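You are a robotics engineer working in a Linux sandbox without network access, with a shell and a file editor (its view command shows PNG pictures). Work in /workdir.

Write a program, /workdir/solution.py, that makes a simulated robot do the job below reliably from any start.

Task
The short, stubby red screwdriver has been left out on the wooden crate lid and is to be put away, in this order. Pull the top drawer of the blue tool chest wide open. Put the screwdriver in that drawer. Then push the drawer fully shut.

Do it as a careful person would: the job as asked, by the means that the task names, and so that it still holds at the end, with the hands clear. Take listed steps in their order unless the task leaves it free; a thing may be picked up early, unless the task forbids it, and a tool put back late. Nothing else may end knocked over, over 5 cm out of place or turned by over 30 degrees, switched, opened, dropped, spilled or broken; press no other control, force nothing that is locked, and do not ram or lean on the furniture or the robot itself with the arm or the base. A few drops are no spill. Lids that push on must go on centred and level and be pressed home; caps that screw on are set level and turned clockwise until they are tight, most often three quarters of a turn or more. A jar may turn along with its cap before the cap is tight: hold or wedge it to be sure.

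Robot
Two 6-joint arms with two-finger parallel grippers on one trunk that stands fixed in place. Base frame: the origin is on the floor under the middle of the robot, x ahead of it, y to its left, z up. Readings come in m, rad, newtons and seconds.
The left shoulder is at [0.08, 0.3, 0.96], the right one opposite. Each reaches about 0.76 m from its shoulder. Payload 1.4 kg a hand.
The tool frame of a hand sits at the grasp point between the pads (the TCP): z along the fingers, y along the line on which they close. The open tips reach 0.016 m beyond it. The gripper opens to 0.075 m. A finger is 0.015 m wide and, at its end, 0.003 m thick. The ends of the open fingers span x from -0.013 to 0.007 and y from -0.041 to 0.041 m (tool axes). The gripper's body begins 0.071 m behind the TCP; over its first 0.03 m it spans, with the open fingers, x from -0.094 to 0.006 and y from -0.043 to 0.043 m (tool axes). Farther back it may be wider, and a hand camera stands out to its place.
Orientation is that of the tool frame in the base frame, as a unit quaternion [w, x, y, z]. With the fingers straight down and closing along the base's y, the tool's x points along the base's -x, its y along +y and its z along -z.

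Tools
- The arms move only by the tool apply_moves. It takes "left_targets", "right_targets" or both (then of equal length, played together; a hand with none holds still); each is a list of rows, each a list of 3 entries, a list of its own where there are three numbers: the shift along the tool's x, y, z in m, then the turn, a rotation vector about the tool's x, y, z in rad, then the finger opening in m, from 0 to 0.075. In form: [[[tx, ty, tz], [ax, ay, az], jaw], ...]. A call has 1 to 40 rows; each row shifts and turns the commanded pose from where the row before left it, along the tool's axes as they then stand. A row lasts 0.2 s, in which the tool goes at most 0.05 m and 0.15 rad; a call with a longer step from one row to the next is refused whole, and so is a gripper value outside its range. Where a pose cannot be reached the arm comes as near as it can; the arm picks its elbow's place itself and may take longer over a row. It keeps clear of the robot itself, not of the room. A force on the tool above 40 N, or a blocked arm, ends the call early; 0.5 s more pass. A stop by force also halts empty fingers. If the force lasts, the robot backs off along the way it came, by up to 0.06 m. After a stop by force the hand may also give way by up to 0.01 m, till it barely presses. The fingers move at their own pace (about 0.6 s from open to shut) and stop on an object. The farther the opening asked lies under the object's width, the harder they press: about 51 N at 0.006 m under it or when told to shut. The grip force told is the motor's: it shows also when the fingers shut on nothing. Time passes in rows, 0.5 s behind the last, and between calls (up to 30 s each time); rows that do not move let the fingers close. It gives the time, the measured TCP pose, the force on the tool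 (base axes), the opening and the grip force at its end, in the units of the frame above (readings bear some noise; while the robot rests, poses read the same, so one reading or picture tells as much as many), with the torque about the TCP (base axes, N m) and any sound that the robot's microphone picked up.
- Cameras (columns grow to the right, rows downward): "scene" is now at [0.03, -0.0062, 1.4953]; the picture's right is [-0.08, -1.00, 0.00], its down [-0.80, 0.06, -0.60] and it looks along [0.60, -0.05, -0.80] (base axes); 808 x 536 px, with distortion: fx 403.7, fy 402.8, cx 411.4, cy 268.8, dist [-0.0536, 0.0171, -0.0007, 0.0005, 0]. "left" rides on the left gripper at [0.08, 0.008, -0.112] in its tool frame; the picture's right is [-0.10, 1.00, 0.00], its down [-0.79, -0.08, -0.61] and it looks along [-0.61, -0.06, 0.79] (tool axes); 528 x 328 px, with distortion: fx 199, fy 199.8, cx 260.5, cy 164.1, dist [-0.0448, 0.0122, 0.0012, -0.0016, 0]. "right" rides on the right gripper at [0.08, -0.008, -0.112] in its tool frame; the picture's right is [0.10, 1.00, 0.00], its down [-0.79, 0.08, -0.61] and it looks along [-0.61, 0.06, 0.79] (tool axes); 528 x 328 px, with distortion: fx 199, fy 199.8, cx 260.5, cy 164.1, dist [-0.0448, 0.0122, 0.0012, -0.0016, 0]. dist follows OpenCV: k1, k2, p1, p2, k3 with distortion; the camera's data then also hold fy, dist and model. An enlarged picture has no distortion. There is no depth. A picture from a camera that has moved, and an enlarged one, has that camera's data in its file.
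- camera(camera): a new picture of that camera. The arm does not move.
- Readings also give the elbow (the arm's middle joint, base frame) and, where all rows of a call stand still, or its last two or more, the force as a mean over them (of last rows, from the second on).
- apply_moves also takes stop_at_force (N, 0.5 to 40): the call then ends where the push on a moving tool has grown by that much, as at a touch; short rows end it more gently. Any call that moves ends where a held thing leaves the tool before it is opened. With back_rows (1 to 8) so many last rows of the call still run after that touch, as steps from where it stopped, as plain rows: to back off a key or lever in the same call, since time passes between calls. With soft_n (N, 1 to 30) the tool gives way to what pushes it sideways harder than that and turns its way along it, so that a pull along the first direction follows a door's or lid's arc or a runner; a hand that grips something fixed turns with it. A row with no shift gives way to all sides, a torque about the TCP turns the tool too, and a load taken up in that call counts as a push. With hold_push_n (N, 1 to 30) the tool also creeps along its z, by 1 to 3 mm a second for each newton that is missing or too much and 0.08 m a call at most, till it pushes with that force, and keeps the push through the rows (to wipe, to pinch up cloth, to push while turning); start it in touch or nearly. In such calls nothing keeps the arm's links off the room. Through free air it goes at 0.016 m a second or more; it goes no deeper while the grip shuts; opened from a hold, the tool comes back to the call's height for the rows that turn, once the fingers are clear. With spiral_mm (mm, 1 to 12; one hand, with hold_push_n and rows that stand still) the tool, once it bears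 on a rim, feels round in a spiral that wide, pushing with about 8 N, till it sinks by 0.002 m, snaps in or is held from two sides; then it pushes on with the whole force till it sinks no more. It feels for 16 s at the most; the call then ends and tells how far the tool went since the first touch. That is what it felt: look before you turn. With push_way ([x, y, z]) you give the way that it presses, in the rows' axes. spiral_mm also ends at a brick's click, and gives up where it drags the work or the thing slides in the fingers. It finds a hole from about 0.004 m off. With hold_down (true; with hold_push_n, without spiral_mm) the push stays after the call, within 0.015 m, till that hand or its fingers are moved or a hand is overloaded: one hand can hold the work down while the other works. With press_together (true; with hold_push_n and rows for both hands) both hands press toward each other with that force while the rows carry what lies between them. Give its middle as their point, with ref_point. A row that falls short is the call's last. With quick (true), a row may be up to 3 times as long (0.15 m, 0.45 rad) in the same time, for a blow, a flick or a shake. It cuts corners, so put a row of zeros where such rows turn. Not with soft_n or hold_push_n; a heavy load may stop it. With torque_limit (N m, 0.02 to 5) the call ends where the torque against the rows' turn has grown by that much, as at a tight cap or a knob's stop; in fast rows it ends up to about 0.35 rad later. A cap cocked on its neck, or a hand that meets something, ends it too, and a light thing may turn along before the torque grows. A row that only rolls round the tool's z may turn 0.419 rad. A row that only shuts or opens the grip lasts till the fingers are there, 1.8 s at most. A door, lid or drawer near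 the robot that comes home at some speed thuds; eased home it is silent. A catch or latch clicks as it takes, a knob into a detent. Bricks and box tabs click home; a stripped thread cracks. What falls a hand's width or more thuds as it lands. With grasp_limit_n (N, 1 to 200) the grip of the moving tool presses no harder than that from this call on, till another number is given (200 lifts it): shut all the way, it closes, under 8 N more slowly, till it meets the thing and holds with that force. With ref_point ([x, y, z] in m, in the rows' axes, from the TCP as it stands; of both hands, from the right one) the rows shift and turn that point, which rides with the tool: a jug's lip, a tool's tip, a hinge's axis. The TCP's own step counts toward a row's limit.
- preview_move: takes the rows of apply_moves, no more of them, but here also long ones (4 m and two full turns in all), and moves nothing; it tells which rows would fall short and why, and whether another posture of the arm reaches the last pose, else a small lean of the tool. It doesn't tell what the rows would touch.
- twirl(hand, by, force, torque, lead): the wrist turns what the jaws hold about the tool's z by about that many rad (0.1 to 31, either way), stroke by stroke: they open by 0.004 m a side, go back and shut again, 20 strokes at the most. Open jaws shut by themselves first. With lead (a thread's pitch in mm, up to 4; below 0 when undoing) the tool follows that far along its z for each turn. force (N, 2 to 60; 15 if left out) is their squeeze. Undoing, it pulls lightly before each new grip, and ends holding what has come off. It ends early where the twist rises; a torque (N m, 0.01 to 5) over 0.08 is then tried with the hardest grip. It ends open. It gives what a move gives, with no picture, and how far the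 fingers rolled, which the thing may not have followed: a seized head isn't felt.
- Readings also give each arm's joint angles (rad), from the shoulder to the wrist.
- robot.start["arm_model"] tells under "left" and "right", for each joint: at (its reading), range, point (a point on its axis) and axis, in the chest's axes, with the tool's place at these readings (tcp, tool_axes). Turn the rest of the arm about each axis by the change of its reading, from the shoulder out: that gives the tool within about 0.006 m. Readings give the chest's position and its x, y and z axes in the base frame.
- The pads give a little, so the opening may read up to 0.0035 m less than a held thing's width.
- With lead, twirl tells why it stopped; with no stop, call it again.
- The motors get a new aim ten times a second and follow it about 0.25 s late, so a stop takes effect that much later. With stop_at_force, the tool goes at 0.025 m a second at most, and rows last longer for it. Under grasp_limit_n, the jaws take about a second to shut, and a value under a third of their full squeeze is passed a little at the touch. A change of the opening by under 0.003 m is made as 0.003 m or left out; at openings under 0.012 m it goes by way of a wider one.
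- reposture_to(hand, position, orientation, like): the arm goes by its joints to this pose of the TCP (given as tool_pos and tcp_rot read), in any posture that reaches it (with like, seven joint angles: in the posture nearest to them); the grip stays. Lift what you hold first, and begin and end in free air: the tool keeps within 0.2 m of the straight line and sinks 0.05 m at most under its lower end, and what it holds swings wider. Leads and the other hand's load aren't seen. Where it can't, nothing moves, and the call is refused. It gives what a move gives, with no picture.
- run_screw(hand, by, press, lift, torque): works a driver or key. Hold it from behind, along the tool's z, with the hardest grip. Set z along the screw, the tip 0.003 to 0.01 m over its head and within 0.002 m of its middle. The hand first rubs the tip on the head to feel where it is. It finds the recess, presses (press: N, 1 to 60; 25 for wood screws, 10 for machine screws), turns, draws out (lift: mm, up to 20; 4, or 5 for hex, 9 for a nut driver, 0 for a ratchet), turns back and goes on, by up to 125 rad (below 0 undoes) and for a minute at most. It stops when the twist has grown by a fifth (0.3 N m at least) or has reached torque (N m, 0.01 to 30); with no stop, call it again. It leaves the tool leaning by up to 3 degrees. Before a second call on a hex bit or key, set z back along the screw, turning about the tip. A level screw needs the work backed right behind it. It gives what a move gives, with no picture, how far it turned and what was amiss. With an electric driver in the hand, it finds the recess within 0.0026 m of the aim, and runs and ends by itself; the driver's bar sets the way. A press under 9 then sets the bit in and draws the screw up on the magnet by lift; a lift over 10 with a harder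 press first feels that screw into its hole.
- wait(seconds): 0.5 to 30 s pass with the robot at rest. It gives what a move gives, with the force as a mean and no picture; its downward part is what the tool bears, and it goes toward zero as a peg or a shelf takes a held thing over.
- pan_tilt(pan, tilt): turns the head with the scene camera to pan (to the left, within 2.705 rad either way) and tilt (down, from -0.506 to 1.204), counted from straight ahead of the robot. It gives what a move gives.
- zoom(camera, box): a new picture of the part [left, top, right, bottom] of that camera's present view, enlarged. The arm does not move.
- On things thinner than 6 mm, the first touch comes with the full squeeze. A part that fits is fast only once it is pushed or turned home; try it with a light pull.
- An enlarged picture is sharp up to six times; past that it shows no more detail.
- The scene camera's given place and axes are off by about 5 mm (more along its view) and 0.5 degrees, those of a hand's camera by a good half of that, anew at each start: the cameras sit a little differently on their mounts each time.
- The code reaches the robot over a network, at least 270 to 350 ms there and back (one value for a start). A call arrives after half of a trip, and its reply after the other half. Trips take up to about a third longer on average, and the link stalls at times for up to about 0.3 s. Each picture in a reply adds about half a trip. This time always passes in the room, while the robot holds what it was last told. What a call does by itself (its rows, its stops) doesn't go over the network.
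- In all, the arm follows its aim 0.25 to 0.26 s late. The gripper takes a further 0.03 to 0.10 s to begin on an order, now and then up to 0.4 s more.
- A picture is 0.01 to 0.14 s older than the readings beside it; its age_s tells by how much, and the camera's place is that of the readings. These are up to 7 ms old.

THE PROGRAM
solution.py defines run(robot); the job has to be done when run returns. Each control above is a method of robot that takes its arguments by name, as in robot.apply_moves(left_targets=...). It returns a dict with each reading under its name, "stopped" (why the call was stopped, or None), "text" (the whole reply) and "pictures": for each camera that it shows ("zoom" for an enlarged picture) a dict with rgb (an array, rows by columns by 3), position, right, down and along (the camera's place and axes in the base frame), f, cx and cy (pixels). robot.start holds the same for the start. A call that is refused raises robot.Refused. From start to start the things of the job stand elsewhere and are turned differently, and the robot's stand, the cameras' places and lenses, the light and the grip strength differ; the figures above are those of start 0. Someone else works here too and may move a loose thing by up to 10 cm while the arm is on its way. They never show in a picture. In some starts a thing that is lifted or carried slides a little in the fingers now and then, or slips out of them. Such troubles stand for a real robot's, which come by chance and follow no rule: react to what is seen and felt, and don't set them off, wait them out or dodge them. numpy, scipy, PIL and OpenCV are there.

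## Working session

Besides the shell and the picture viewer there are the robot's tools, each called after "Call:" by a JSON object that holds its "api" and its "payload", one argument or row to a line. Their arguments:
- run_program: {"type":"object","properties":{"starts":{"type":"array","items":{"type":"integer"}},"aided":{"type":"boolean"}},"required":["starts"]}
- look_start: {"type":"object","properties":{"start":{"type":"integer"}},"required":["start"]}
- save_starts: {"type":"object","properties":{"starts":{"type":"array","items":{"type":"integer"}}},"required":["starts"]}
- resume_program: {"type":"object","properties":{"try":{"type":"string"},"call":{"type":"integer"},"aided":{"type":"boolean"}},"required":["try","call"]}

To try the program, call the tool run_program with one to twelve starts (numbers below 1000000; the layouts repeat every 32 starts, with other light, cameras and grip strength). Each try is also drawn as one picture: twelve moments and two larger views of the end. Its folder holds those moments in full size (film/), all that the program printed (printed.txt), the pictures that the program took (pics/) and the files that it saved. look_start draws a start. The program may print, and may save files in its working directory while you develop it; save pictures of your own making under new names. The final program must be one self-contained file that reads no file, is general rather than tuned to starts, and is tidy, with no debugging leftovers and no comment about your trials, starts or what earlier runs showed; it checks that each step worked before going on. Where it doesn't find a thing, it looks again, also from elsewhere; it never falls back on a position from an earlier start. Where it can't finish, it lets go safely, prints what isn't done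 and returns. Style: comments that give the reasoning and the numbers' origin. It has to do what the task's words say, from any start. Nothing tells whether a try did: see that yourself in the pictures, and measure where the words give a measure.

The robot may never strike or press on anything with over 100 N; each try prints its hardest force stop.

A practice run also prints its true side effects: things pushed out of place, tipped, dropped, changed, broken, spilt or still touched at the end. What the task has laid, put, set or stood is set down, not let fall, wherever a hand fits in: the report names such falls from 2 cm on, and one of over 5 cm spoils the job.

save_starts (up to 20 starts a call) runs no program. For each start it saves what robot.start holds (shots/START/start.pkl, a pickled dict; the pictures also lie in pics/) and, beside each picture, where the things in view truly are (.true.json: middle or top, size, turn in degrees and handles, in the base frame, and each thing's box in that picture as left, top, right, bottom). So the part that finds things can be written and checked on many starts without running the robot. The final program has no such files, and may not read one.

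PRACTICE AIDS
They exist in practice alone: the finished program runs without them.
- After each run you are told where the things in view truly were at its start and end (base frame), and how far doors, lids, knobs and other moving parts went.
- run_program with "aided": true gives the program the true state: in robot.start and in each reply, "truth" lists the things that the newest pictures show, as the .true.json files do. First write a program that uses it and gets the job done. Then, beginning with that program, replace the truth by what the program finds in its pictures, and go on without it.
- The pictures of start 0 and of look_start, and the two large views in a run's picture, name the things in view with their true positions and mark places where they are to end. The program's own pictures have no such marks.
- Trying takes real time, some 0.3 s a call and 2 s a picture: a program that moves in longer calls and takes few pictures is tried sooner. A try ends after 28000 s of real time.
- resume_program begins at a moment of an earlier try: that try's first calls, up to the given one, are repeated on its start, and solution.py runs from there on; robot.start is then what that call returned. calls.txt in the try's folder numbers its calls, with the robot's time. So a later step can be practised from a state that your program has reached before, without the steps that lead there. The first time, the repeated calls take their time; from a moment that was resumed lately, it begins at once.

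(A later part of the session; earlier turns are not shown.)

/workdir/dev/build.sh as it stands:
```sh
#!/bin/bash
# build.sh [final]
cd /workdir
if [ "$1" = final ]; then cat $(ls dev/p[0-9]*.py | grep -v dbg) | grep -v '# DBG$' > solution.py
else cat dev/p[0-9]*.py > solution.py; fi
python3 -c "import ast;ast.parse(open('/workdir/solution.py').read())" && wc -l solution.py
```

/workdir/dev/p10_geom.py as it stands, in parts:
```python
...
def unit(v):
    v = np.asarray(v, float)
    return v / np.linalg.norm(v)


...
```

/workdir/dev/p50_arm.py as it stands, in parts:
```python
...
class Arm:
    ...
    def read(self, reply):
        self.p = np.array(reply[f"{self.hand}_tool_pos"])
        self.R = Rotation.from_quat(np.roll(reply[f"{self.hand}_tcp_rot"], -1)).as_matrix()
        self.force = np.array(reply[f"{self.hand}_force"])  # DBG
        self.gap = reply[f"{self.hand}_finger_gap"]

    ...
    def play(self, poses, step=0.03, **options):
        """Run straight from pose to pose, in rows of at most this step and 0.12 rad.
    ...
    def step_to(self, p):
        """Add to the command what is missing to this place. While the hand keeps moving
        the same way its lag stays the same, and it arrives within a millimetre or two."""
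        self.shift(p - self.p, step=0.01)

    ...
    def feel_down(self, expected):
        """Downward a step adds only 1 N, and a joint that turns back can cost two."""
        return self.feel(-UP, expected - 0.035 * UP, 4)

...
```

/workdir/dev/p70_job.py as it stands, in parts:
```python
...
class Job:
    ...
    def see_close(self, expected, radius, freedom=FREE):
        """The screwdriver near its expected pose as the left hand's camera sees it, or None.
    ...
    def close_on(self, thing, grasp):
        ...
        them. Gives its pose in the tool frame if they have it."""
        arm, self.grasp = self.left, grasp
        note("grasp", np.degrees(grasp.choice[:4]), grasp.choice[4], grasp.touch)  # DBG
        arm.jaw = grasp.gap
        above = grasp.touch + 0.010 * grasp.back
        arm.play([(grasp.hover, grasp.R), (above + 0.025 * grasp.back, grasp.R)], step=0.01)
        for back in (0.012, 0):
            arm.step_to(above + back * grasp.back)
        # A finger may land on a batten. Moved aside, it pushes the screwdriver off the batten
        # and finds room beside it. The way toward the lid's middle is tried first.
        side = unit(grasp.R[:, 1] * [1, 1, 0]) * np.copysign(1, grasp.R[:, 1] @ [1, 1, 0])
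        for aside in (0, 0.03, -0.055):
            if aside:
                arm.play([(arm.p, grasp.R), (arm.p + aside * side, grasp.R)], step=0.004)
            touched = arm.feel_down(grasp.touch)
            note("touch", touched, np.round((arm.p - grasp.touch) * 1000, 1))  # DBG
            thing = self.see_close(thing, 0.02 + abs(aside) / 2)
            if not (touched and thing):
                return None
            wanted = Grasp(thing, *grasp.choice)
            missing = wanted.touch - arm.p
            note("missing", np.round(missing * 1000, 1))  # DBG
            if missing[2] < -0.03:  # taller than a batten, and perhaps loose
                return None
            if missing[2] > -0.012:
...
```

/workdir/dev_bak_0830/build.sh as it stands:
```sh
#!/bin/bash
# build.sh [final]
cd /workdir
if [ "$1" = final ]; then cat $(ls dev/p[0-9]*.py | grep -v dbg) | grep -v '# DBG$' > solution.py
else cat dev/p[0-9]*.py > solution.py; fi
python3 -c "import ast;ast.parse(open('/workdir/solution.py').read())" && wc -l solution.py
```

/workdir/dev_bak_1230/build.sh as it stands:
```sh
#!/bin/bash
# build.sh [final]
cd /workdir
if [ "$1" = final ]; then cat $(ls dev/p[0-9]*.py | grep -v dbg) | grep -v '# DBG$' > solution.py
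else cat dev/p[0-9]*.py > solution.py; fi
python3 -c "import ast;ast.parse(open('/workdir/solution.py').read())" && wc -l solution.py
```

```bash
cd /workdir; cat dev/p60_plan.py dev/p65_dbg.py dev/x_batten.py; cat dev/lg.sh dev/t33.py
```

```text
# ---------------------------------------------------------------- planning

def plan_pinch(kinematics, chest):
    """Where along the pull, and with which tool axes, one hand can follow the whole stroke.

    The jaws close upright on the strip. Nearly level fingers and a place near the middle
    are preferred; the arm must stretch for the shut drawer and fold for the open one.
    """
    options = []
    for aside, heading, pitch in product(np.arange(-0.24, 0.25, 0.02), np.radians([0, 10, 20]),
                                         np.radians(np.arange(4, 25, 4))):
        p = chest.pull + aside * chest.left + 0.004 * UP  # pitched tips lie below the TCP
        R = aim(chest.heading + heading, pitch, -np.pi / 2)
        room = min(kinematics.inverse(p - out * chest.inward, R)[1]
                   for out in np.linspace(-0.025, TRAVEL + 0.015, 6))
        cost = pitch + 0.4 * heading + 0.6 * abs(aside + 0.05) + 7 * max(0, 0.08 - room)
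        options.append((cost, p, R))
    return min(options, key=lambda option: option[0])[1:]


class Grasp:
    """A way to take the lying screwdriver, `along` its axis from the handle's middle.

    The jaws may be `skew` to the axis, and the hand may lean and tilt to reach farther.
    `p` is the TCP once shut, `touch` where the open tips meet the lid, and `back` the way
    out, which keeps the screwdriver between the fingers.
    """

    def __init__(self, thing, flip, skew, lean, tilt, along):
        self.choice = flip, skew, lean, tilt, along
        heading = thing.heading + flip + skew
        self.R = across(heading, lean, tilt)
        self.width = 2 * np.interp(GRIP_AT + along, *np.array(PROFILE)[:, :2].T)
        self.gap = min(WIDE, self.width + 0.023 + 0.022 * abs(skew) + 0.012 * abs(tilt))
        self.surface = thing.grip[2] - AXIS_HEIGHT
        normal = turn(level(heading), tilt) @ UP
        self.back = unit(normal - self.R[:, 2])
        p = thing.grip + along * thing.axes[:, 0] - self.R @ PAD
        sunk = self.surface + 0.001 - lowest(finger_tips(self.width), p, self.R)
        self.p = p + max(sunk, 0) * normal / normal[2]
        self.touch = self.p + (self.surface - lowest(finger_tips(self.gap), self.p, self.R)) * UP
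        self.hover = self.touch + HOVER * self.back


def plan_grasp(kinematics, thing, missed, present=None):
    """The plainest grasp within reach, or None. It shuns the tool axes with which the
    screwdriver was missed before, and keeps near the present ones if they are given.

    Costs are in degrees of tilt, which is what most weakens the hold. Skew and a far lean
    also move the handle toward the end of a pad, where shutting would squeeze it out.
    """
    outline = hand_outline(0.06)
    body = outline[outline[:, 2] < -0.03]
    options = []
    # By the handle from either end, or by the shaft from its tip. Past a lean of 50 degrees
    # the camera would touch the lid.
    for along, flip, least_lean, limit in ((0, 0, -30, 30), (0, 180, -30, 30),
                                           (0.05, 180, 20, 40), (0.06, 180, 20, 40)):
        for skew, lean, tilt in product(range(-30, 31, 15), range(least_lean, 51, 5),
                                        range(-30, 31, 5)):
            if abs(tilt) + abs(skew) / 2 + max(lean - 20, 0) / 3 <= limit:
                cost = abs(tilt) + 0.3 * abs(lean) + 0.45 * abs(skew) + 700 * along + flip / 30
                options.append((cost, np.radians([flip, skew, lean, tilt]), along))
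    best, found = np.inf, None
    for cost, angles, along in sorted(options, key=lambda option: option[0]):
        if cost >= best:
            break
        grasp = Grasp(thing, *angles, along)
        room = kinematics.inverse(grasp.touch, grasp.R)[1]
        if room < 0.01:
            continue
        room = min(room, kinematics.inverse(grasp.hover, grasp.R)[1] + 0.03)
        clear = lowest(body, grasp.touch, grasp.R) - grasp.surface  # best well over a batten
        cost += 400 * max(0, 0.08 - room) + 1500 * max(0, BATTEN + 0.016 - clear)
        cost += 25 * sum(angle_between(R, grasp.R) < 0.35 for R in missed)
        if present is not None:
            cost += 15 * angle_between(present, grasp.R)
        if room > 0.01 and clear > BATTEN - 0.003 and cost < best:
            best, found = cost, grasp
    return found


class Stroke:
    """A way to draw the screwdriver nearer: the back of a finger, laid on the handle with
    its tip `beyond` the top, rolls or drags it along.

    On its side the hand has no camera hanging below it, so it can be held flat and reaches
    5 cm farther than in any grasp. The jaws' gap keeps its body above the battens.
    """

    gap = 0.018

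    def __init__(self, thing, shoulder, pitch, beyond):
        self.back = unit((shoulder - thing.grip) * [1, 1, 0])
        self.R = aim(np.arctan2(-self.back[1], -self.back[0]), pitch, np.pi / 2)
        tip = finger_tips(self.gap)[::2].mean(0)
        self.touch = thing.grip + AXIS_HEIGHT * UP - beyond * self.back - self.R @ tip
        self.hover = self.touch + 0.05 * UP + 0.04 * self.back
        # The handle slopes down to the tip, so tip first it can't be dragged, only rolled.
        ahead, side, _ = thing.axes.T @ self.back
        self.way = self.back if ahead < 0 else np.copysign(1, side) * thing.axes[:, 1]


def plan_stroke(kinematics, thing):
    """The best stroke within reach, or None. The finger's back tapers by 20 degrees, so it
    takes a steeper hand than that to bear on the handle's far side. The tip stays within
    the handle's 16 mm, and so off whatever stands behind it."""
    for beyond, pitch in ((0.012, 40), (0.012, 35), (0.012, 30), (0.012, 25), (0.006, 25),
                          (0.006, 20), (0, 20), (0, 15)):
        stroke = Stroke(thing, kinematics.base, np.radians(pitch), beyond)
        if kinematics.inverse(stroke.touch, stroke.R)[1] > 0.03:
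            note("stroke", pitch, beyond)  # DBG
            return stroke
    return None


class Landing:
    """A tool pose that lays the held screwdriver on a surface, its handle over a place.

    `dip` and `tilt` turn it from the way it rests; it then has `fall` left to settle by.
    """

    def __init__(self, held, place, heading, dip=0.0, tilt=0.0):
        self.R = (turn(UP, heading) @ turn([1, 0, 0], tilt) @ turn([0, 1, 0], REST_DIP + dip)
                  @ held.axes.T)
        self.p = place - self.R @ held.grip
        bearing = np.vstack([held.rings().reshape(-1, 3), finger_tips(RELEASE)])
        rise = place[2] - lowest(bearing, self.p, self.R)
        self.p = self.p + rise * UP
        self.fall = rise - AXIS_HEIGHT
        self.back = unit(0.6 * UP - self.R[:, 2])


def plan_stow(kinematics, held, chest, out, margin):
    """The landing in the near left corner of the drawer, drawn `out` so far, that keeps
    the hand farthest from the rim and a margin inside it. Gives it with that distance,
    less what else is amiss.

    The corner may be at the end of the arm's reach, where only a hand that is tilted
    well over gets to the floor. So all five freedoms are searched.
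    """
    corner = chest.pull + chest.axes @ [INSIDE_FRONT - out + margin, INSIDE_HALF_WIDTH - margin, 0]
    corner[2] = DRAWER_FLOOR
    outline = np.vstack([hand_outline(RELEASE), held.rings()[:, ::4].reshape(-1, 3)])

    def landing(v):
        return Landing(held, corner + 0.1 * (v[0] * chest.inward - v[1] * chest.left), *v[2:])

    def merit(v):
        pose, clear, room = landing(v), np.inf, np.inf
        points = outline @ pose.R.T
        for back in np.linspace(0, ENTRY, 4):  # on the way in as well
            p = pose.p + back * pose.back
            x, y, z = ((points + p - corner) @ chest.axes).T + [[0], [0], [DRAWER_FLOOR]]
            clear = min(clear, np.maximum(z - FRONT_TOP, x).min(),
                        np.maximum(z - SIDE_TOP, -y).min())
            room = min(room, kinematics.inverse(p, pose.R)[1])
        # The command runs up to 8 mm ahead of the hand, and one that straightens the elbow
        # makes the hand bounce. So 18 mm of the arm's length are best left unused.
        return (min(clear, 0.028) - 0.4 * max(0, 0.06 - room) - 0.1 * max(0, 0.18 - room)
                - 1.5 * max(0, pose.fall - 0.008)
                - 0.1 * max(0, abs(v[4]) - 0.95) - 0.1 * max(0, abs(v[3]) - 0.35))

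    def cost(v):  # among equals, the most upright
        return 0.003 * (v[3]**2 + v[4]**2) - merit(v)

    seeds = sorted((np.array([*place, heading, 0, tilt]) for place, heading, tilt in product(
        [(0.7, 0.7), (1.2, 0.5), (0.6, 1.3)], np.radians(np.arange(0, 360, 30)),
        (-0.8, -0.4, 0, 0.4, 0.8))), key=cost)
    for count, step in ((12, 0.2), (3, 0.1)):  # the best few are worth a second descent
        seeds = sorted((descend(cost, v, step).x for v in seeds[:count]), key=cost)
    return landing(seeds[0]), merit(seeds[0])


LOG = []  # DBG
def note(*a):  # DBG
    LOG.append(" ".join(np.array2string(np.asarray(x), precision=4, suppress_small=True, max_line_width=200) if isinstance(x, (np.ndarray, tuple, list)) else (f"{x:.4f}" if isinstance(x, float) else str(x)) for x in a))  # DBG
    open("log.txt", "a").write(LOG[-1] + "\n")  # DBG
def trace(arm, goal, reply):  # DBG
    note("   ", arm.hand[0], "t%.0f" % reply["t"], "p", arm.p, "lag", np.round((goal - arm.p) * 1000, 1), "F", arm.force, "gap", arm.gap, (reply["stopped"] or "")[:150], "REACH " + reply["text"][reply["text"].index("out of reach"):][:200] if "out of reach" in reply["text"] else "", "SOUND " + str(reply.get("sound")) if reply.get("sound") else "")  # DBG
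def keep(name, pic, thing=None):  # DBG
    im = pic["rgb"].copy()  # DBG
    if thing is not None:  # DBG
        for ring in project(pic, thing.rings()):  # DBG
            cv2.polylines(im, [np.round(ring).astype(np.int32)], True, (0, 255, 0))  # DBG
    cv2.imwrite(f"v{len(LOG):03d}_{name}.png", im[:, :, ::-1])  # DBG
    import pickle  # DBG
    pickle.dump(pic, open(f"v{len(LOG):03d}_{name}.pkl", "wb"))  # DBG


def run(robot):
    """Test only: roll the screwdriver against a batten, then pick it up."""
    global plan_stroke
    job = Job(robot)
    arm = job.left
    base = np.array([*arm.kinematics.base[:2], PANEL + AXIS_HEIGHT])
    plain = plan_stroke
    thing = job.find_screwdriver()
    way = np.array([0, -1.0, 0]) if abs(thing.axes[0, 0]) > 0.7 else np.array([-1.0, 0, 0])

    def biased(kinematics, thing):
        s = plain(kinematics, thing)
        s.way = way
        return s

    plan_stroke = biased
    for _ in range(5):
        before = thing
        job.draw_nearer(thing)
        thing = job.find_screwdriver()
        if (thing.grip - before.grip) @ way < 0.008:
            break
    plan_stroke = plain
    for trial in range(2):
        line, held = "", None
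        note("=== recover")
        for k in range(8):
            thing = job.find_screwdriver()
            line += "(%.3f %.3f %.0f)" % (*thing.grip[:2], np.degrees(thing.heading))
            before = len(job.missed)
            held = job.reach_for(thing)
            line += "x" * (len(job.missed) - before)
            if held:
                line += " held %s" % np.r_[np.degrees(job.grasp.choice[:4]), 1000 * job.grasp.choice[4]].round()
                break
        print(line)
        break
#!/bin/bash
# notes and unusual stops only
for d in "$@"; do echo "== $d"; grep -v -E '^ +[lr] t.*gap [0-9.]+ *$' $d/log.txt | grep -v -E 'rough chest|as much as was asked' | sed 's/  */ /g' | cut -c1-${W:-230}; done
import glob,re,sys,numpy as np
def nums(s): return np.array([float(x) for x in re.findall(r'-?\d+\.?\d*(?:e-?\d+)?',s)])
rows=[]
for f in sorted(sum([glob.glob(f'/workdir/runs/{r}_start*/log.txt') for r in sys.argv[1:]],[])):
    L=open(f).read().split('\n');g=None;sh=None
    for i,l in enumerate(L):
        if l.startswith('grasp'): g=nums(l)
        if l.startswith('touch'):
            t=nums(l)
            pt=nums(L[i-1].split(' p ')[1])[:3]
        if l.startswith('shut on'):
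            sh=nums(l); ps=nums(L[i-1].split(' p ')[1])[:3]
            if sh[0]<.002: rows.append((abs(g[3]),f.split('/')[-2],g[:5],'MISS',(ps-pt)*1000)); sh=None
        if l.startswith('held') and sh is not None:
            h=nums(l);grip,a=h[:3],h[3:]
            n=np.array([a[2],0,-a[0]]);n*=np.sign(n[2])/np.linalg.norm(n)
            depth=max((np.array([x,0,.016])-grip)@n for x in(-.01,.007))
            rows.append((abs(g[3]),f.split('/')[-2],g[:5],'depth %.1f gap %.1f seen %s'%(depth*1000,sh[0]*1000,'None' not in L[i-1]),(ps-pt)*1000));sh=None
np.set_printoptions(precision=2,suppress=True)
for r in sorted(rows,key=lambda r:r[0]): print(*r[1:])
```

```bash
cd /workdir; for s in 141 173 237; do echo == $s; grep -n -A40 -m1 "^.*grasp \[" runs/023_start$s/log.txt | cut -c1-190 | head -5; done; grep -n "touch\|missing\|slid\|shut on\|hand sees" runs/023_start141/log.txt | cut -c1-200
```

```text
== 141
33:grasp [ 0.  0. 35.  0.] 0 [0.6632 0.3107 0.8171]
34-    l t60 p [0.6451 0.3055 0.8763] lag [ 0.3  2.4 -2. ] F [-11.9   0.   -0.9] gap 0.0560   
35-hand sees [0.6787 0.3151 0.8213] [9.9 3.6 4.8] [ 7. -9.] 0.8445
36-grasp [ 0.  0. 35.  0.] 0 [0.6731 0.3144 0.8219]
37-    l t63 p [0.6591 0.306  0.8565] lag [ 3.6  7.2 -1.2] F [-1.9 -0.4  1.1] gap 0.0560   
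== 173
35:grasp [ 0.  0. 35.  0.] 0 [0.6673 0.3093 0.8171]
36-    l t65 p [0.6498 0.3035 0.8813] lag [-0.3  3.  -7. ] F [-13.5   0.   -0.8] gap 0.0561   
37-hand sees [0.6792 0.3166 0.8169] [6.3 6.4 0.4] [ 6. -9.] 0.8308
38-grasp [ 0.  0. 35.  0.] 0 [0.6736 0.316  0.8176]
39-    l t68 p [0.6598 0.3101 0.8555] lag [ 3.3  4.8 -4.6] F [-8.7 -1.  -0.2] gap 0.0561   
== 237
32:grasp [ 0.  0. 35.  0.] 0 [0.6786 0.322  0.8171]
33-    l t60 p [0.6616 0.3158 0.8795] lag [-0.8  3.4 -5.2] F [-14.2   0.1  -2.1] gap 0.0560   
34-hand sees [0.6827 0.3176 0.8169] [-1.5 -5.3  0.4] [ 6. -9.] 0.8304
35-grasp [ 0.  0. 35.  0.] 0 [0.677  0.3171 0.8175]
36-    l t64 p [0.6635 0.312  0.8559] lag [ 3.1  4.  -5. ] F [-8.2  1.4  0. ] gap 0.0560   
35:hand sees [0.6787 0.3151 0.8213] [9.9 3.6 4.8] [ 7. -9.] 0.8445
44:touch True [-2.  -0.1 14.3]
45:hand sees [0.6787 0.3191 0.8196] [-0.1  4.  -1.6] [  7. -11.] 0.8908
46:missing [  2.    4.1 -15.9]
52:touch True [-2.7 11.9 14.2]
53:hand sees [0.6761 0.3197 0.8206] [-2.6  0.6  1. ] [  4. -12.] 0.9052
54:missing [  0.1  -7.  -14.9]
63:touch True [  5.6 -16.5  16.3]
64:hand sees [0.6834 0.3099 0.8194] [ 7.2 -9.8 -1.2] [  5. -12.] 0.8924
65:missing [ -1.   11.5 -18.2]
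67:slid [ -1.1  10.2 -18.1]
70:shut on 0.0342 0.0330
72:hand sees [0.6498 0.308  0.8447] [-0.1 -1.4 -0.6] [ -5. -14.] 0.8763
76:hand sees [ 0.496  -0.0418  1.0089] [-0.9 -1.5 -0.5] [-18. -29.] 0.8549
80:hand sees [0.5371 0.0191 1.0059] [-0.2 -0.1  0.2] [-82. -20.] 0.8784
```

```bash
cd /workdir; sed -n 33,75p runs/023_start141/log.txt | cut -c1-170; echo; sed -n 38,75p runs/023_start173/log.txt | cut -c1-170; ls runs/023_start141 runs/023_start141/film
```

```text
grasp [ 0.  0. 35.  0.] 0 [0.6632 0.3107 0.8171]
    l t60 p [0.6451 0.3055 0.8763] lag [ 0.3  2.4 -2. ] F [-11.9   0.   -0.9] gap 0.0560   
hand sees [0.6787 0.3151 0.8213] [9.9 3.6 4.8] [ 7. -9.] 0.8445
grasp [ 0.  0. 35.  0.] 0 [0.6731 0.3144 0.8219]
    l t63 p [0.6591 0.306  0.8565] lag [ 3.6  7.2 -1.2] F [-1.9 -0.4  1.1] gap 0.0560   
    l t64 p [0.6661 0.3132 0.8425] lag [ 4.   7.7 -0.9] F [-9.3  0.3 -0.3] gap 0.0560   
    l t65 p [0.6706 0.3139 0.8368] lag [ 3.6  7.9 -6.3] F [-11.    0.1   0.5] gap 0.0560   
    l t66 p [0.6707 0.314  0.8365] lag [ 3.5  7.8 -9. ] F [-6.9 -0.5  2.9] gap 0.0560   
    l t68 p [0.6708 0.314  0.8365] lag [  3.4   7.8 -12. ] F [-3.6 -0.2  3.4] gap 0.0560   
    l t68 p [0.6709 0.3143 0.8363] lag [  3.3   7.5 -14.8] F [-2.9 -0.8  5.7] gap 0.0560   
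    l t70 p [0.6711 0.3143 0.8362] lag [  3.1   7.5 -17.7] F [ 1.5 -0.7  6.4] gap 0.0560   
touch True [-2.  -0.1 14.3]
hand sees [0.6787 0.3191 0.8196] [-0.1  4.  -1.6] [  7. -11.] 0.8908
missing [  2.    4.1 -15.9]
    l t74 p [0.6706 0.3256 0.837 ] lag [-3.  18.5 -0.8] F [ 8.5 -2.1  0.7] gap 0.0560   
    l t75 p [0.6707 0.3257 0.837 ] lag [-3.1 18.4 -3.8] F [13.5 -0.6  1.4] gap 0.0560   
    l t76 p [0.6704 0.3263 0.8366] lag [-2.8 17.8 -6.4] F [ 6.7 -0.3  2.2] gap 0.0560   
    l t77 p [0.6705 0.3263 0.8364] lag [-2.9 17.8 -9.2] F [ 9.2 -0.5  4.8] gap 0.0560   
    l t78 p [0.6704 0.3263 0.8361] lag [ -2.8  17.8 -11.9] F [ 9.4 -1.   6. ] gap 0.0560   
touch True [-2.7 11.9 14.2]
hand sees [0.6761 0.3197 0.8206] [-2.6  0.6  1. ] [  4. -12.] 0.9052
missing [  0.1  -7.  -14.9]
    l t85 p [0.6789 0.2962 0.8454] lag [ -2.2 -24.5  -9.3] F [-10.9   5.4   0.4] gap 0.0563   
    l t86 p [0.679  0.2963 0.8453] lag [ -2.3 -24.6 -12.2] F [-4.5  4.5  2. ] gap 0.0563   
    l t87 p [0.6791 0.2971 0.8429] lag [ -2.4 -25.4 -12.8] F [-5.4  4.2  3.2] gap 0.0563   
    l t88 p [0.6788 0.2976 0.8393] lag [ -2.1 -25.9 -12.2] F [11.8  4.1  3.4] gap 0.0563   
    l t89 p [0.6789 0.2979 0.8387] lag [ -2.2 -26.2 -14.6] F [2.  4.7 4. ] gap 0.0563   
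    l t90 p [0.6789 0.2978 0.8387] lag [ -2.2 -26.1 -17.6] F [7.  4.2 4.5] gap 0.0563   
    l t91 p [0.6789 0.2979 0.8382] lag [ -2.2 -26.2 -20.1] F [-0.2  4.8  5.6] gap 0.0563   
    l t92 p [0.6787 0.2979 0.8382] lag [ -2.  -26.2 -23.1] F [3.9 2.9 6.3] gap 0.0563   
touch True [  5.6 -16.5  16.3]
hand sees [0.6834 0.3099 0.8194] [ 7.2 -9.8 -1.2] [  5. -12.] 0.8924
missing [ -1.   11.5 -18.2]
    l t95 p [0.6788 0.2992 0.8381] lag [ -3. -16. -23.] F [3.6 2.6 6.3] gap 0.0563   
slid [ -1.1  10.2 -18.1]
    l t96 p [0.679  0.2991 0.8366] lag [ -3.2 -15.9 -38.7] F [ 4.1  1.9 12.2] gap 0.0563   
    l t98 p [0.681  0.3083 0.8368] lag [ -5.2 -25.1 -38.9] F [-10.4   3.4   7.4] gap 0.0342   
shut on 0.0342 0.0330
    l t101 p [0.649  0.3091 0.8629] lag [ 6.2  3.3 16.2] F [11.8  0.5 -0.2] gap 0.0342   
hand sees [0.6498 0.308  0.8447] [-0.1 -1.4 -0.6] [ -5. -14.] 0.8763
held [0.0092 0.0002 0.0157] [-0.6744 -0.2025  0.71  ]
stow 0.0198 [ 0.5311 -0.0876  0.8902] [ 0.2907 -0.5818 -0.7596] fall 0.0084 room 0.2307 0.1800
    l t111 p [ 0.5013 -0.0289  1.0229] lag [ 0.9 -0.8  5.5] F [-9.3  4.4 -5. ] gap 0.0333   

grasp [ 0.  0. 35.  0.] 0 [0.6736 0.316  0.8176]
    l t68 p [0.6598 0.3101 0.8555] lag [ 3.3  4.8 -4.6] F [-8.7 -1.  -0.2] gap 0.0561   
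    l t69 p [0.6695 0.3149 0.8391] lag [ 0.8  5.2 -5.1] F [-15.5  -0.3  -0.5] gap 0.0561   
    l t71 p [0.673  0.3152 0.8372] lag [ -1.6   5.7 -15.2] F [ 1.6 -0.5  4.3] gap 0.0561   
    l t72 p [0.673  0.3154 0.8369] lag [ -1.6   5.5 -17.9] F [ 0.7 -0.3  3.7] gap 0.0561   
    l t73 p [0.6731 0.3155 0.8367] lag [ -1.7   5.4 -20.7] F [ 4.6 -0.4  5.6] gap 0.0559   
    l t74 p [0.6731 0.3154 0.8365] lag [ -1.7   5.5 -23.5] F [6.8 0.  7.4] gap 0.0559   
    l t75 p [0.6732 0.3152 0.8363] lag [ -1.8   5.7 -26.3] F [6.3 0.2 8.8] gap 0.0559   
touch True [-0.4 -0.8 18.7]
hand sees [0.6793 0.3206 0.8153] [ 0.1  4.  -1.6] [  8. -12.] 0.8920
missing [  0.5   4.6 -20.4]
    l t80 p [0.6704 0.3351 0.8349] lag [-0.3  9.9  1.4] F [ 3.9 -1.2  0.6] gap 0.0561   
    l t82 p [0.67   0.3351 0.8316] lag [0.1 9.9 1.7] F [ 6.3 -1.  -0.3] gap 0.0561   
    l t82 p [0.67   0.335  0.8305] lag [ 0.1 10.  -0.2] F [ 5.9 -1.   0.7] gap 0.0561   
    l t84 p [0.6701 0.335  0.8284] lag [ 0.  10.  -1.1] F [ 5.6 -1.4  1. ] gap 0.0561   
    l t85 p [0.6705 0.3352 0.8274] lag [-0.4  9.8 -3.1] F [ 3.9 -0.6  1. ] gap 0.0561   
    l t86 p [0.6709 0.3355 0.8264] lag [-0.8  9.5 -5.1] F [2.6 0.1 1.9] gap 0.0561   
    l t87 p [0.6712 0.3358 0.8238] lag [-1.1  9.2 -5.5] F [ 4.2 -1.3  1.8] gap 0.0561   
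    l t88 p [0.6714 0.3356 0.8229] lag [-1.3  9.4 -7.6] F [ 3.8 -1.5  2.3] gap 0.0561   
    l t89 p [0.6715 0.3356 0.8226] lag [ -1.4   9.4 -10.3] F [ 2.4 -1.4  3.3] gap 0.0561   
    l t90 p [0.6715 0.3356 0.8225] lag [ -1.4   9.4 -13.2] F [6.4 0.  4.4] gap 0.0561   
    l t91 p [0.6715 0.3357 0.8221] lag [ -1.4   9.3 -15.8] F [ 7.8 -0.6  5.3] gap 0.0559   
touch True [-2.1 19.7  4.5]
hand sees [0.6775 0.3264 0.8158] [-1.8  5.8  0.5] [  3. -13.] 0.8982
missing [ 0.4 -9.5 -5.6]
    l t94 p [0.6718 0.3326 0.8218] lag [ -1.3   2.9 -15.5] F [3.3 0.2 4.9] gap 0.0561   
slid [ 0.1 -6.4 -5.3]
    l t95 p [0.6716 0.3324 0.8224] lag [-1.1  3.1 -7.1] F [-4.1 -0.8  0.7] gap 0.0561   
    l t96 p [0.6716 0.3323 0.8225] lag [-1.1  3.2 -4.2] F [-3.7  0.3  1.1] gap 0.0561   
    l t97 p [0.6708 0.3318 0.8246] lag [-0.3  3.7 -3.3] F [ 0.3 -0.7 -0.4] gap 0.0561   
    l t99 p [0.6705 0.3309 0.8246] lag [ 0.   4.6 -3.3] F [0.1 0.  1.2] gap 0.0385   
shut on 0.0385 0.0330
    l t101 p [0.6533 0.3128 0.8613] lag [ 2.3  1.3 13.5] F [ 7.8  0.  -2.3] gap 0.0385   
hand sees [0.6602 0.3147 0.8541] [0.6 1.5 1.8] [  3. -10.] 0.8544
held [-0.0019 -0.0001  0.0099] [-0.7268 -0.0428  0.6855]
stow 0.0197 [ 0.562  -0.0167  0.886 ] [ 0.4039 -0.3655 -0.8386] fall 0.0098 room 0.3223 0.1800
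    l t112 p [0.5226 0.0198 1.0163] lag [ 0.  -0.8  9.9] F [ 3.7 -2.4  0.1] gap 0.0385   
hand sees [0.5267 0.0145 1.0087] [0.6 0.  0.1] [-80. -22.] 0.8955
runs/023_start141:
calls.txt
film
film.png
log.txt
pics
printed.txt
solution.py
v029_find.pkl
v029_find.png
v032_hand.pkl
v032_hand.png
v042_hand.pkl
v042_hand.png
v050_hand.pkl
v050_hand.png
v061_hand.pkl
v061_hand.png
v069_hand.pkl
v069_hand.png
v073_hand.pkl
v073_hand.png
v077_hand.pkl
v077_hand.png

runs/023_start141/film:
00_0s.png
01_21s.png
02_32s.png
03_49s.png
04_65s.png
05_79s.png
06_96s.png
07_111s.png
08_136s.png
09_160s.png
10_183s.png
11_195s.png
```

```bash
cd /workdir; python3 dev/vs.py 3 600 'runs/023_start141/v0[3-7]*_hand.png' 'runs/023_start173/v0[3-7]*_hand.png'; cat dev/vs.py
```

```text
import sys,glob,cv2,numpy as np
fs=[]
for a in sys.argv[3:]: fs+=sorted(glob.glob(a))
cols,w=int(sys.argv[1]),int(sys.argv[2]);ims=[]
for f in fs:
    i=cv2.imread(f);i=cv2.resize(i,(w,int(w*328/528)),interpolation=cv2.INTER_AREA)
    cv2.putText(i,f.split('/')[-2].split('start')[-1]+' '+f.split('/')[-1][:-4],(3,14),0,0.5,(0,255,255),1);ims.append(i)
h=ims[0].shape[0];W=np.zeros((h*((len(ims)+cols-1)//cols),w*cols,3),np.uint8)
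for k,i in enumerate(ims):W[(k//cols)*h:(k//cols+1)*h,(k%cols)*w:(k%cols+1)*w]=i
cv2.imwrite('/workdir/pics/a.png',W)
```

View /workdir/pics/a.png

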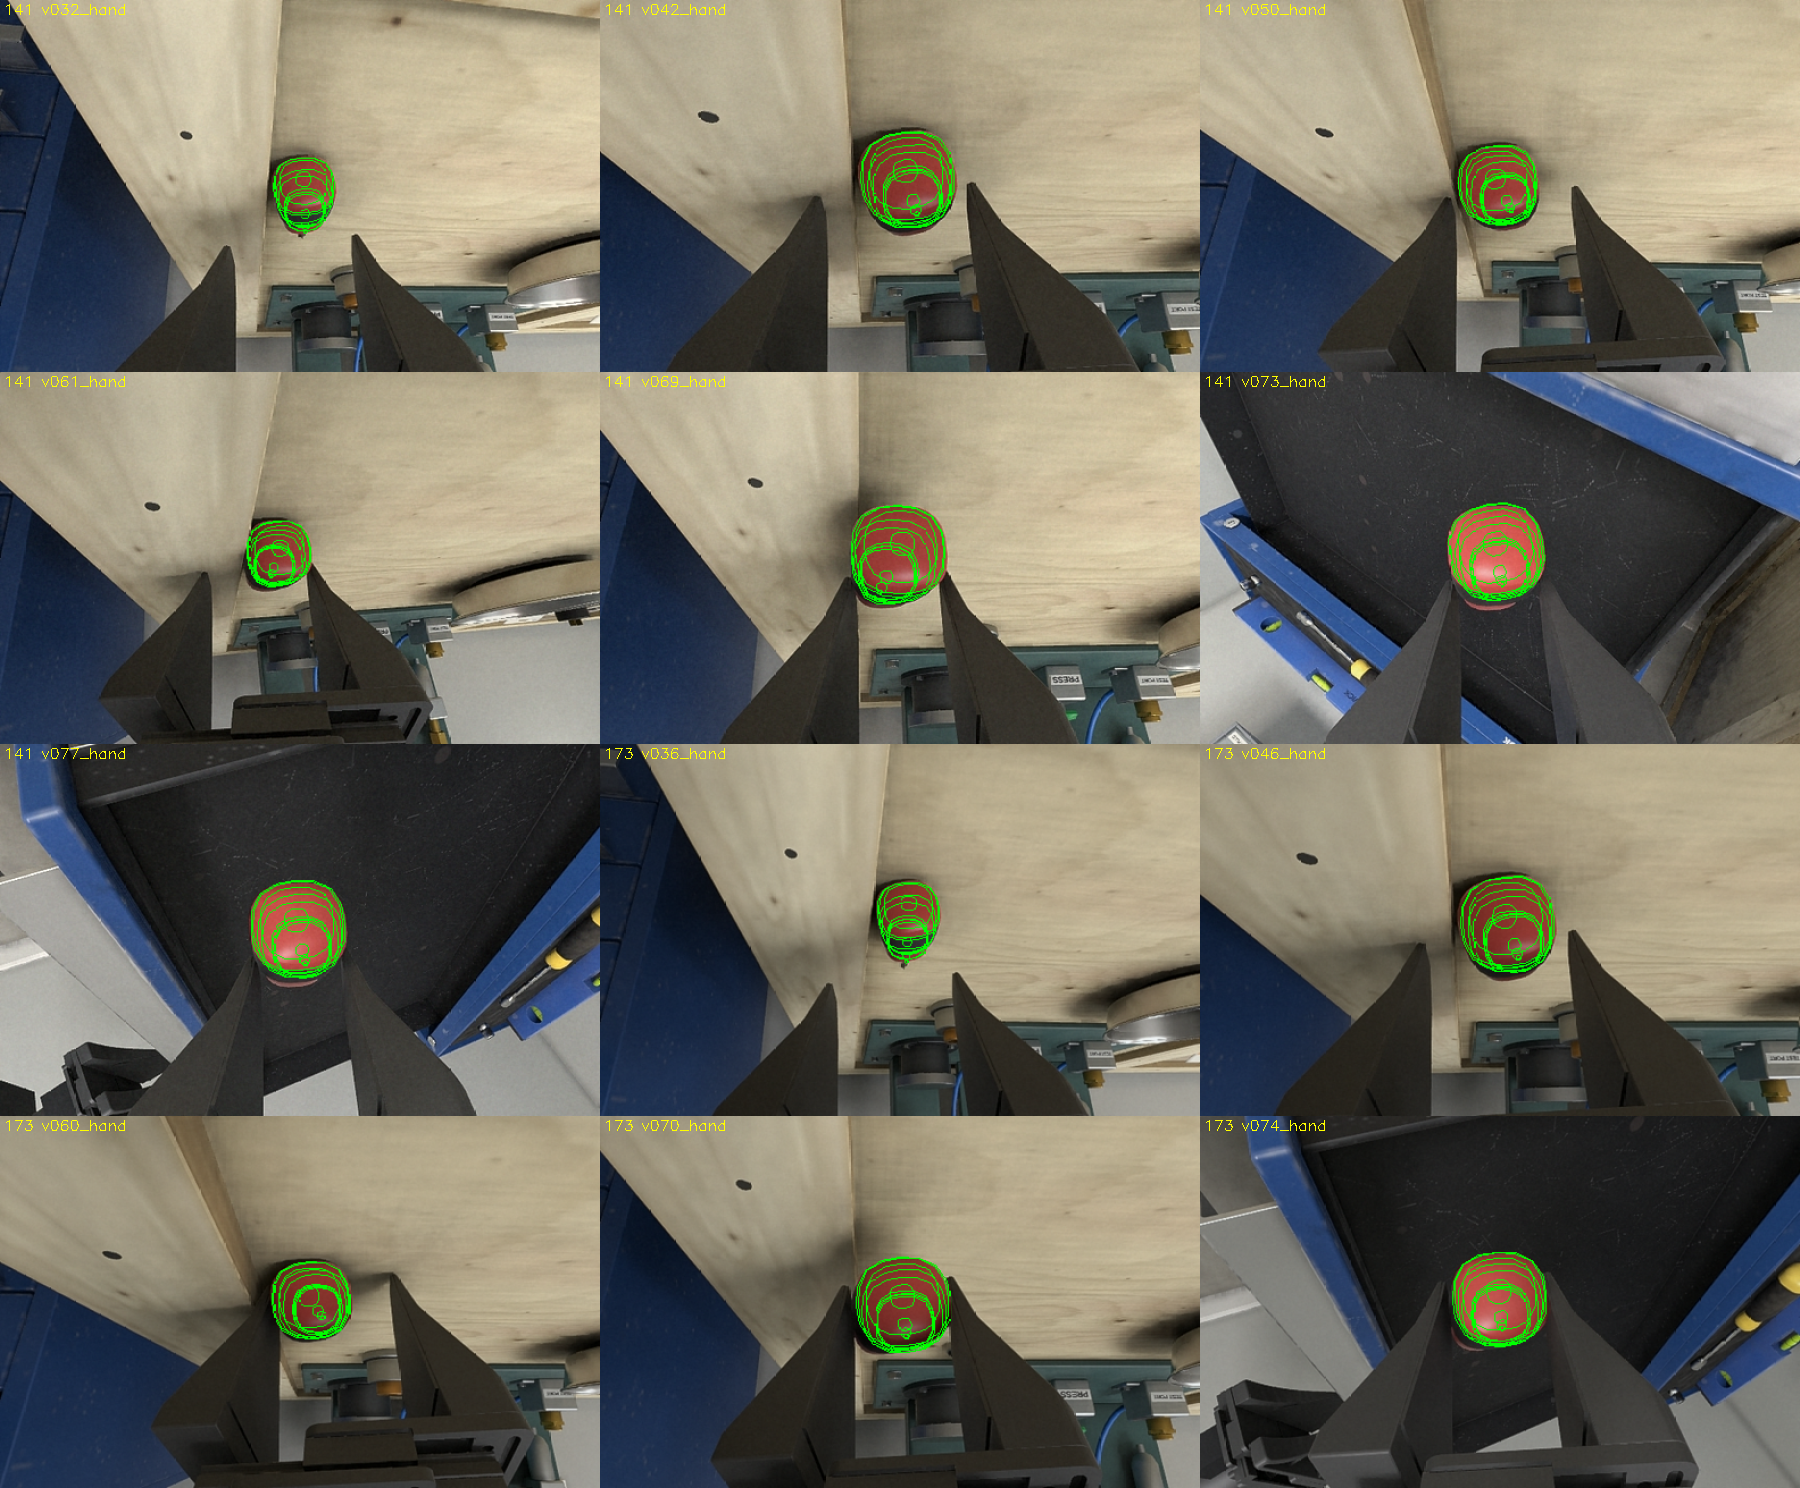

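```bash
cd /workdir; python3 - <<'E'
p='dev/p70_job.py'
s=open(p).read()
old=s[s.index("        # A finger may land on a batten."):s.index("            touched = arm.feel_down(grasp.touch)\n")]
new='''        # A finger may land on a batten. Moved aside by the jaws' play and 14 mm more, it
        # pushes the screwdriver off the batten and finds room beside it. The way toward
        # the lid's middle is tried first.
        side = unit(grasp.R[:, 1] * [1, 1, 0]) * np.copysign(1, grasp.R[:, 1] @ [1, 1, 0])
        side *= (grasp.gap - grasp.width) / 2 + 0.014
        missing = np.zeros(3)
        for way in (0, 1, -1):
            if way:
                aside = arm.p + missing * [1, 1, 0] + way * side
                arm.play([(arm.p, grasp.R), (aside, grasp.R)], step=0.004)
                arm.step_to(aside)
'''
s=s.replace(old,new).replace("thing = self.see_close(thing, 0.02 + abs(aside) / 2)","thing = self.see_close(thing, 0.04 if way else 0.02)")
open(p,'w').write(s)
E
dev/build.sh; sed -n '/def close_on/,/def pick_up/p' dev/p70_job.py
```

```text
1220 solution.py
    def close_on(self, thing, grasp):
        """Lower the open fingers round the screwdriver till they touch the lid, and shut
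        them. Gives its pose in the tool frame if they have it."""
        arm, self.grasp = self.left, grasp
        note("grasp", np.degrees(grasp.choice[:4]), grasp.choice[4], grasp.touch)  # DBG
        arm.jaw = grasp.gap
        above = grasp.touch + 0.010 * grasp.back
        arm.play([(grasp.hover, grasp.R), (above + 0.025 * grasp.back, grasp.R)], step=0.01)
        for back in (0.012, 0):
            arm.step_to(above + back * grasp.back)
        # A finger may land on a batten. Moved aside by the jaws' play and 14 mm more, it
        # pushes the screwdriver off the batten and finds room beside it. The way toward
        # the lid's middle is tried first.
        side = unit(grasp.R[:, 1] * [1, 1, 0]) * np.copysign(1, grasp.R[:, 1] @ [1, 1, 0])
        side *= (grasp.gap - grasp.width) / 2 + 0.014
        missing = np.zeros(3)
        for way in (0, 1, -1):
            if way:
                aside = arm.p + missing * [1, 1, 0] + way * side
                arm.play([(arm.p, grasp.R), (aside, grasp.R)], step=0.004)
                arm.step_to(aside)
            touched = arm.feel_down(grasp.touch)
            note("touch", touched, np.round((arm.p - grasp.touch) * 1000, 1))  # DBG
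            thing = self.see_close(thing, 0.04 if way else 0.02)
            if not (touched and thing):
                return None
            wanted = Grasp(thing, *grasp.choice)
            missing = wanted.touch - arm.p
            note("missing", np.round(missing * 1000, 1))  # DBG
            if missing[2] < -0.03:  # taller than a batten, and perhaps loose
                return None
            if missing[2] > -0.012:
                break
        self.sag = np.clip(wanted.surface - PANEL, 0, 0.02)
        if np.linalg.norm(missing[:2]) > 0.006:
            arm.shift(missing * [1, 1, 0], step=0.004)  # the tips slide the rest of the way
            note("slid", np.round((wanted.touch - arm.p) * 1000, 1))  # DBG
        # Upright fingers shut just clear of the lid. Tilted ones have to follow it down as
        # they shut, and so have any that still stand too high.
        rise = grasp.p[2] - grasp.touch[2] + missing[2] * (missing[2] < -0.008)
        if rise > 0.002:
            arm.rise(rise)
        elif rise < -0.002:
            arm.shift((rise - CREEP) * UP)
        arm.set_jaws(0)
        note("shut on", arm.gap, grasp.width)  # DBG
        # Caught 30 degrees askew between the pads' edges, it is up to 14 mm wider.
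        if arm.holding() and -0.008 < arm.gap - grasp.width < 0.016:
            return thing.relative_to(arm.p, arm.R).between_pads()
        return None

    def pick_up(self, thing, grasp):
```

Call:
{"api": "run_program", "payload": {
  "starts": [141,237,269,301]
}}

```text
start 141: the program ran to its end; ended at 221 s after 137 calls; force stops 0; side effects: none; picture: runs/024_start141/film.png
truly, at the start (base frame, m): top tool chest drawer middle [0.961, -0.26, 0.872], slid to 0.0 (shut 0.0, open 0.375); stubby screwdriver middle [0.7, 0.32, 0.816], turned 8.0 degrees
truly, at the end (base frame, m): top tool chest drawer middle [0.961, -0.26, 0.872], slid to 0.0001 (shut 0.0, open 0.375); stubby screwdriver middle [0.954, -0.041, 0.868], turned -90.0 degrees; adjustable spanner middle [0.64, 0.75, 0.808], turned -65.0 degrees
truly, parts that move: top tool chest drawer slides from 0 (shut) to 375 (open) mm: 0 at the start, 0 to 375 on the way, 0.1 at the end; second tool chest drawer slides from 0 (shut) to 375 (open) mm: 0 at the start, 0 to 0 on the way, 0 at the end; third tool chest drawer slides from 0 (shut) to 375 (open) mm: 0 at the start, 0 to 0 on the way, 0 at the end; fourth tool chest drawer slides from 0 (shut) to 375 (open) mm: 0 at the start, 0 to 0 on the way, 0 at the end; bronze bush slides from 0 (shut) to 12 (open) mm: 0 at the start, 0 to 0 on the way, 0 at the end; press ram slides from 0 (shut) to 60 (open) mm: -0 at the start, -0 to -0 on the way, -0 at the end; press button slides from 0 (shut) to 6 (open) mm: -0 at the start, -0 to -0 on the way, -0 at the end
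The screwdriver is in the top drawer, and the drawer is shut.

start 237: the program ran to its end; ended at 174 s after 109 calls; force stops 0; side effects: none; picture: runs/024_start237/film.png
truly, at the start (base frame, m): top tool chest drawer middle [0.961, -0.26, 0.872], slid to 0.0 (shut 0.0, open 0.375); stubby screwdriver middle [0.7, 0.32, 0.816], turned 8.0 degrees
truly, at the end (base frame, m): top tool chest drawer middle [0.961, -0.26, 0.872], slid to 0.0002 (shut 0.0, open 0.375); stubby screwdriver middle [0.968, -0.042, 0.868], turned -69.0 degrees; adjustable spanner middle [0.64, 0.75, 0.808], turned -65.0 degrees
truly, parts that move: top tool chest drawer slides from 0 (shut) to 375 (open) mm: 0 at the start, 0 to 375 on the way, 0.2 at the end; second tool chest drawer slides from 0 (shut) to 375 (open) mm: 0 at the start, 0 to 0 on the way, 0 at the end; third tool chest drawer slides from 0 (shut) to 375 (open) mm: 0 at the start, 0 to 0 on the way, 0 at the end; fourth tool chest drawer slides from 0 (shut) to 375 (open) mm: 0 at the start, 0 to 0 on the way, 0 at the end; bronze bush slides from 0 (shut) to 12 (open) mm: 0 at the start, 0 to 0 on the way, 0 at the end; press ram slides from 0 (shut) to 60 (open) mm: -0 at the start, -0 to -0 on the way, -0 at the end; press button slides from 0 (shut) to 6 (open) mm: -0 at the start, -0 to -0 on the way, -0 at the end
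The screwdriver is in the top drawer, and the drawer is shut.

start 269: the program ran to its end; ended at 181 s after 106 calls; force stops 0; side effects: none; picture: runs/024_start269/film.png
truly, at the start (base frame, m): top tool chest drawer middle [0.961, -0.26, 0.872], slid to 0.0 (shut 0.0, open 0.375); stubby screwdriver middle [0.7, 0.32, 0.816], turned 8.0 degrees
truly, at the end (base frame, m): top tool chest drawer middle [0.961, -0.26, 0.872], slid to 0.0001 (shut 0.0, open 0.375); stubby screwdriver middle [0.965, -0.037, 0.868], turned -83.0 degrees; adjustable spanner middle [0.64, 0.75, 0.808], turned -65.0 degrees
truly, parts that move: top tool chest drawer slides from 0 (shut) to 375 (open) mm: 0 at the start, 0 to 375 on the way, 0.1 at the end; second tool chest drawer slides from 0 (shut) to 375 (open) mm: 0 at the start, 0 to 0 on the way, 0 at the end; third tool chest drawer slides from 0 (shut) to 375 (open) mm: 0 at the start, 0 to 0 on the way, 0 at the end; fourth tool chest drawer slides from 0 (shut) to 375 (open) mm: 0 at the start, 0 to 0 on the way, 0 at the end; bronze bush slides from 0 (shut) to 12 (open) mm: 0 at the start, 0 to 0 on the way, 0 at the end; press ram slides from 0 (shut) to 60 (open) mm: -0 at the start, -0 to -0 on the way, -0 at the end; press button slides from 0 (shut) to 6 (open) mm: -0 at the start, -0 to -0 on the way, -0 at the end
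The screwdriver is in the top drawer, and the drawer is shut.

start 301: the program ran to its end; ended at 177 s after 106 calls; force stops 0; side effects: none; picture: runs/024_start301/film.png
truly, at the start (base frame, m): top tool chest drawer middle [0.961, -0.26, 0.872], slid to 0.0 (shut 0.0, open 0.375); stubby screwdriver middle [0.7, 0.32, 0.816], turned 8.0 degrees
truly, at the end (base frame, m): top tool chest drawer middle [0.961, -0.26, 0.872], slid to 0.0001 (shut 0.0, open 0.375); stubby screwdriver middle [0.962, -0.112, 0.869], turned 6.0 degrees; top tool chest drawer inside top [1.051, -0.26, 0.852], turned -90.0 degrees
truly, parts that move: top tool chest drawer slides from 0 (shut) to 375 (open) mm: 0 at the start, 0 to 375 on the way, 0.1 at the end; second tool chest drawer slides from 0 (shut) to 375 (open) mm: 0 at the start, 0 to 0 on the way, 0 at the end; third tool chest drawer slides from 0 (shut) to 375 (open) mm: 0 at the start, 0 to 0 on the way, 0 at the end; fourth tool chest drawer slides from 0 (shut) to 375 (open) mm: 0 at the start, 0 to 0 on the way, 0 at the end; bronze bush slides from 0 (shut) to 12 (open) mm: 0 at the start, 0 to 0 on the way, 0 at the end; press ram slides from 0 (shut) to 60 (open) mm: -0 at the start, -0 to -0 on the way, -0 at the end; press button slides from 0 (shut) to 6 (open) mm: -0 at the start, -0 to -0 on the way, -0 at the end
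The screwdriver is in the top drawer, and the drawer is shut.
```

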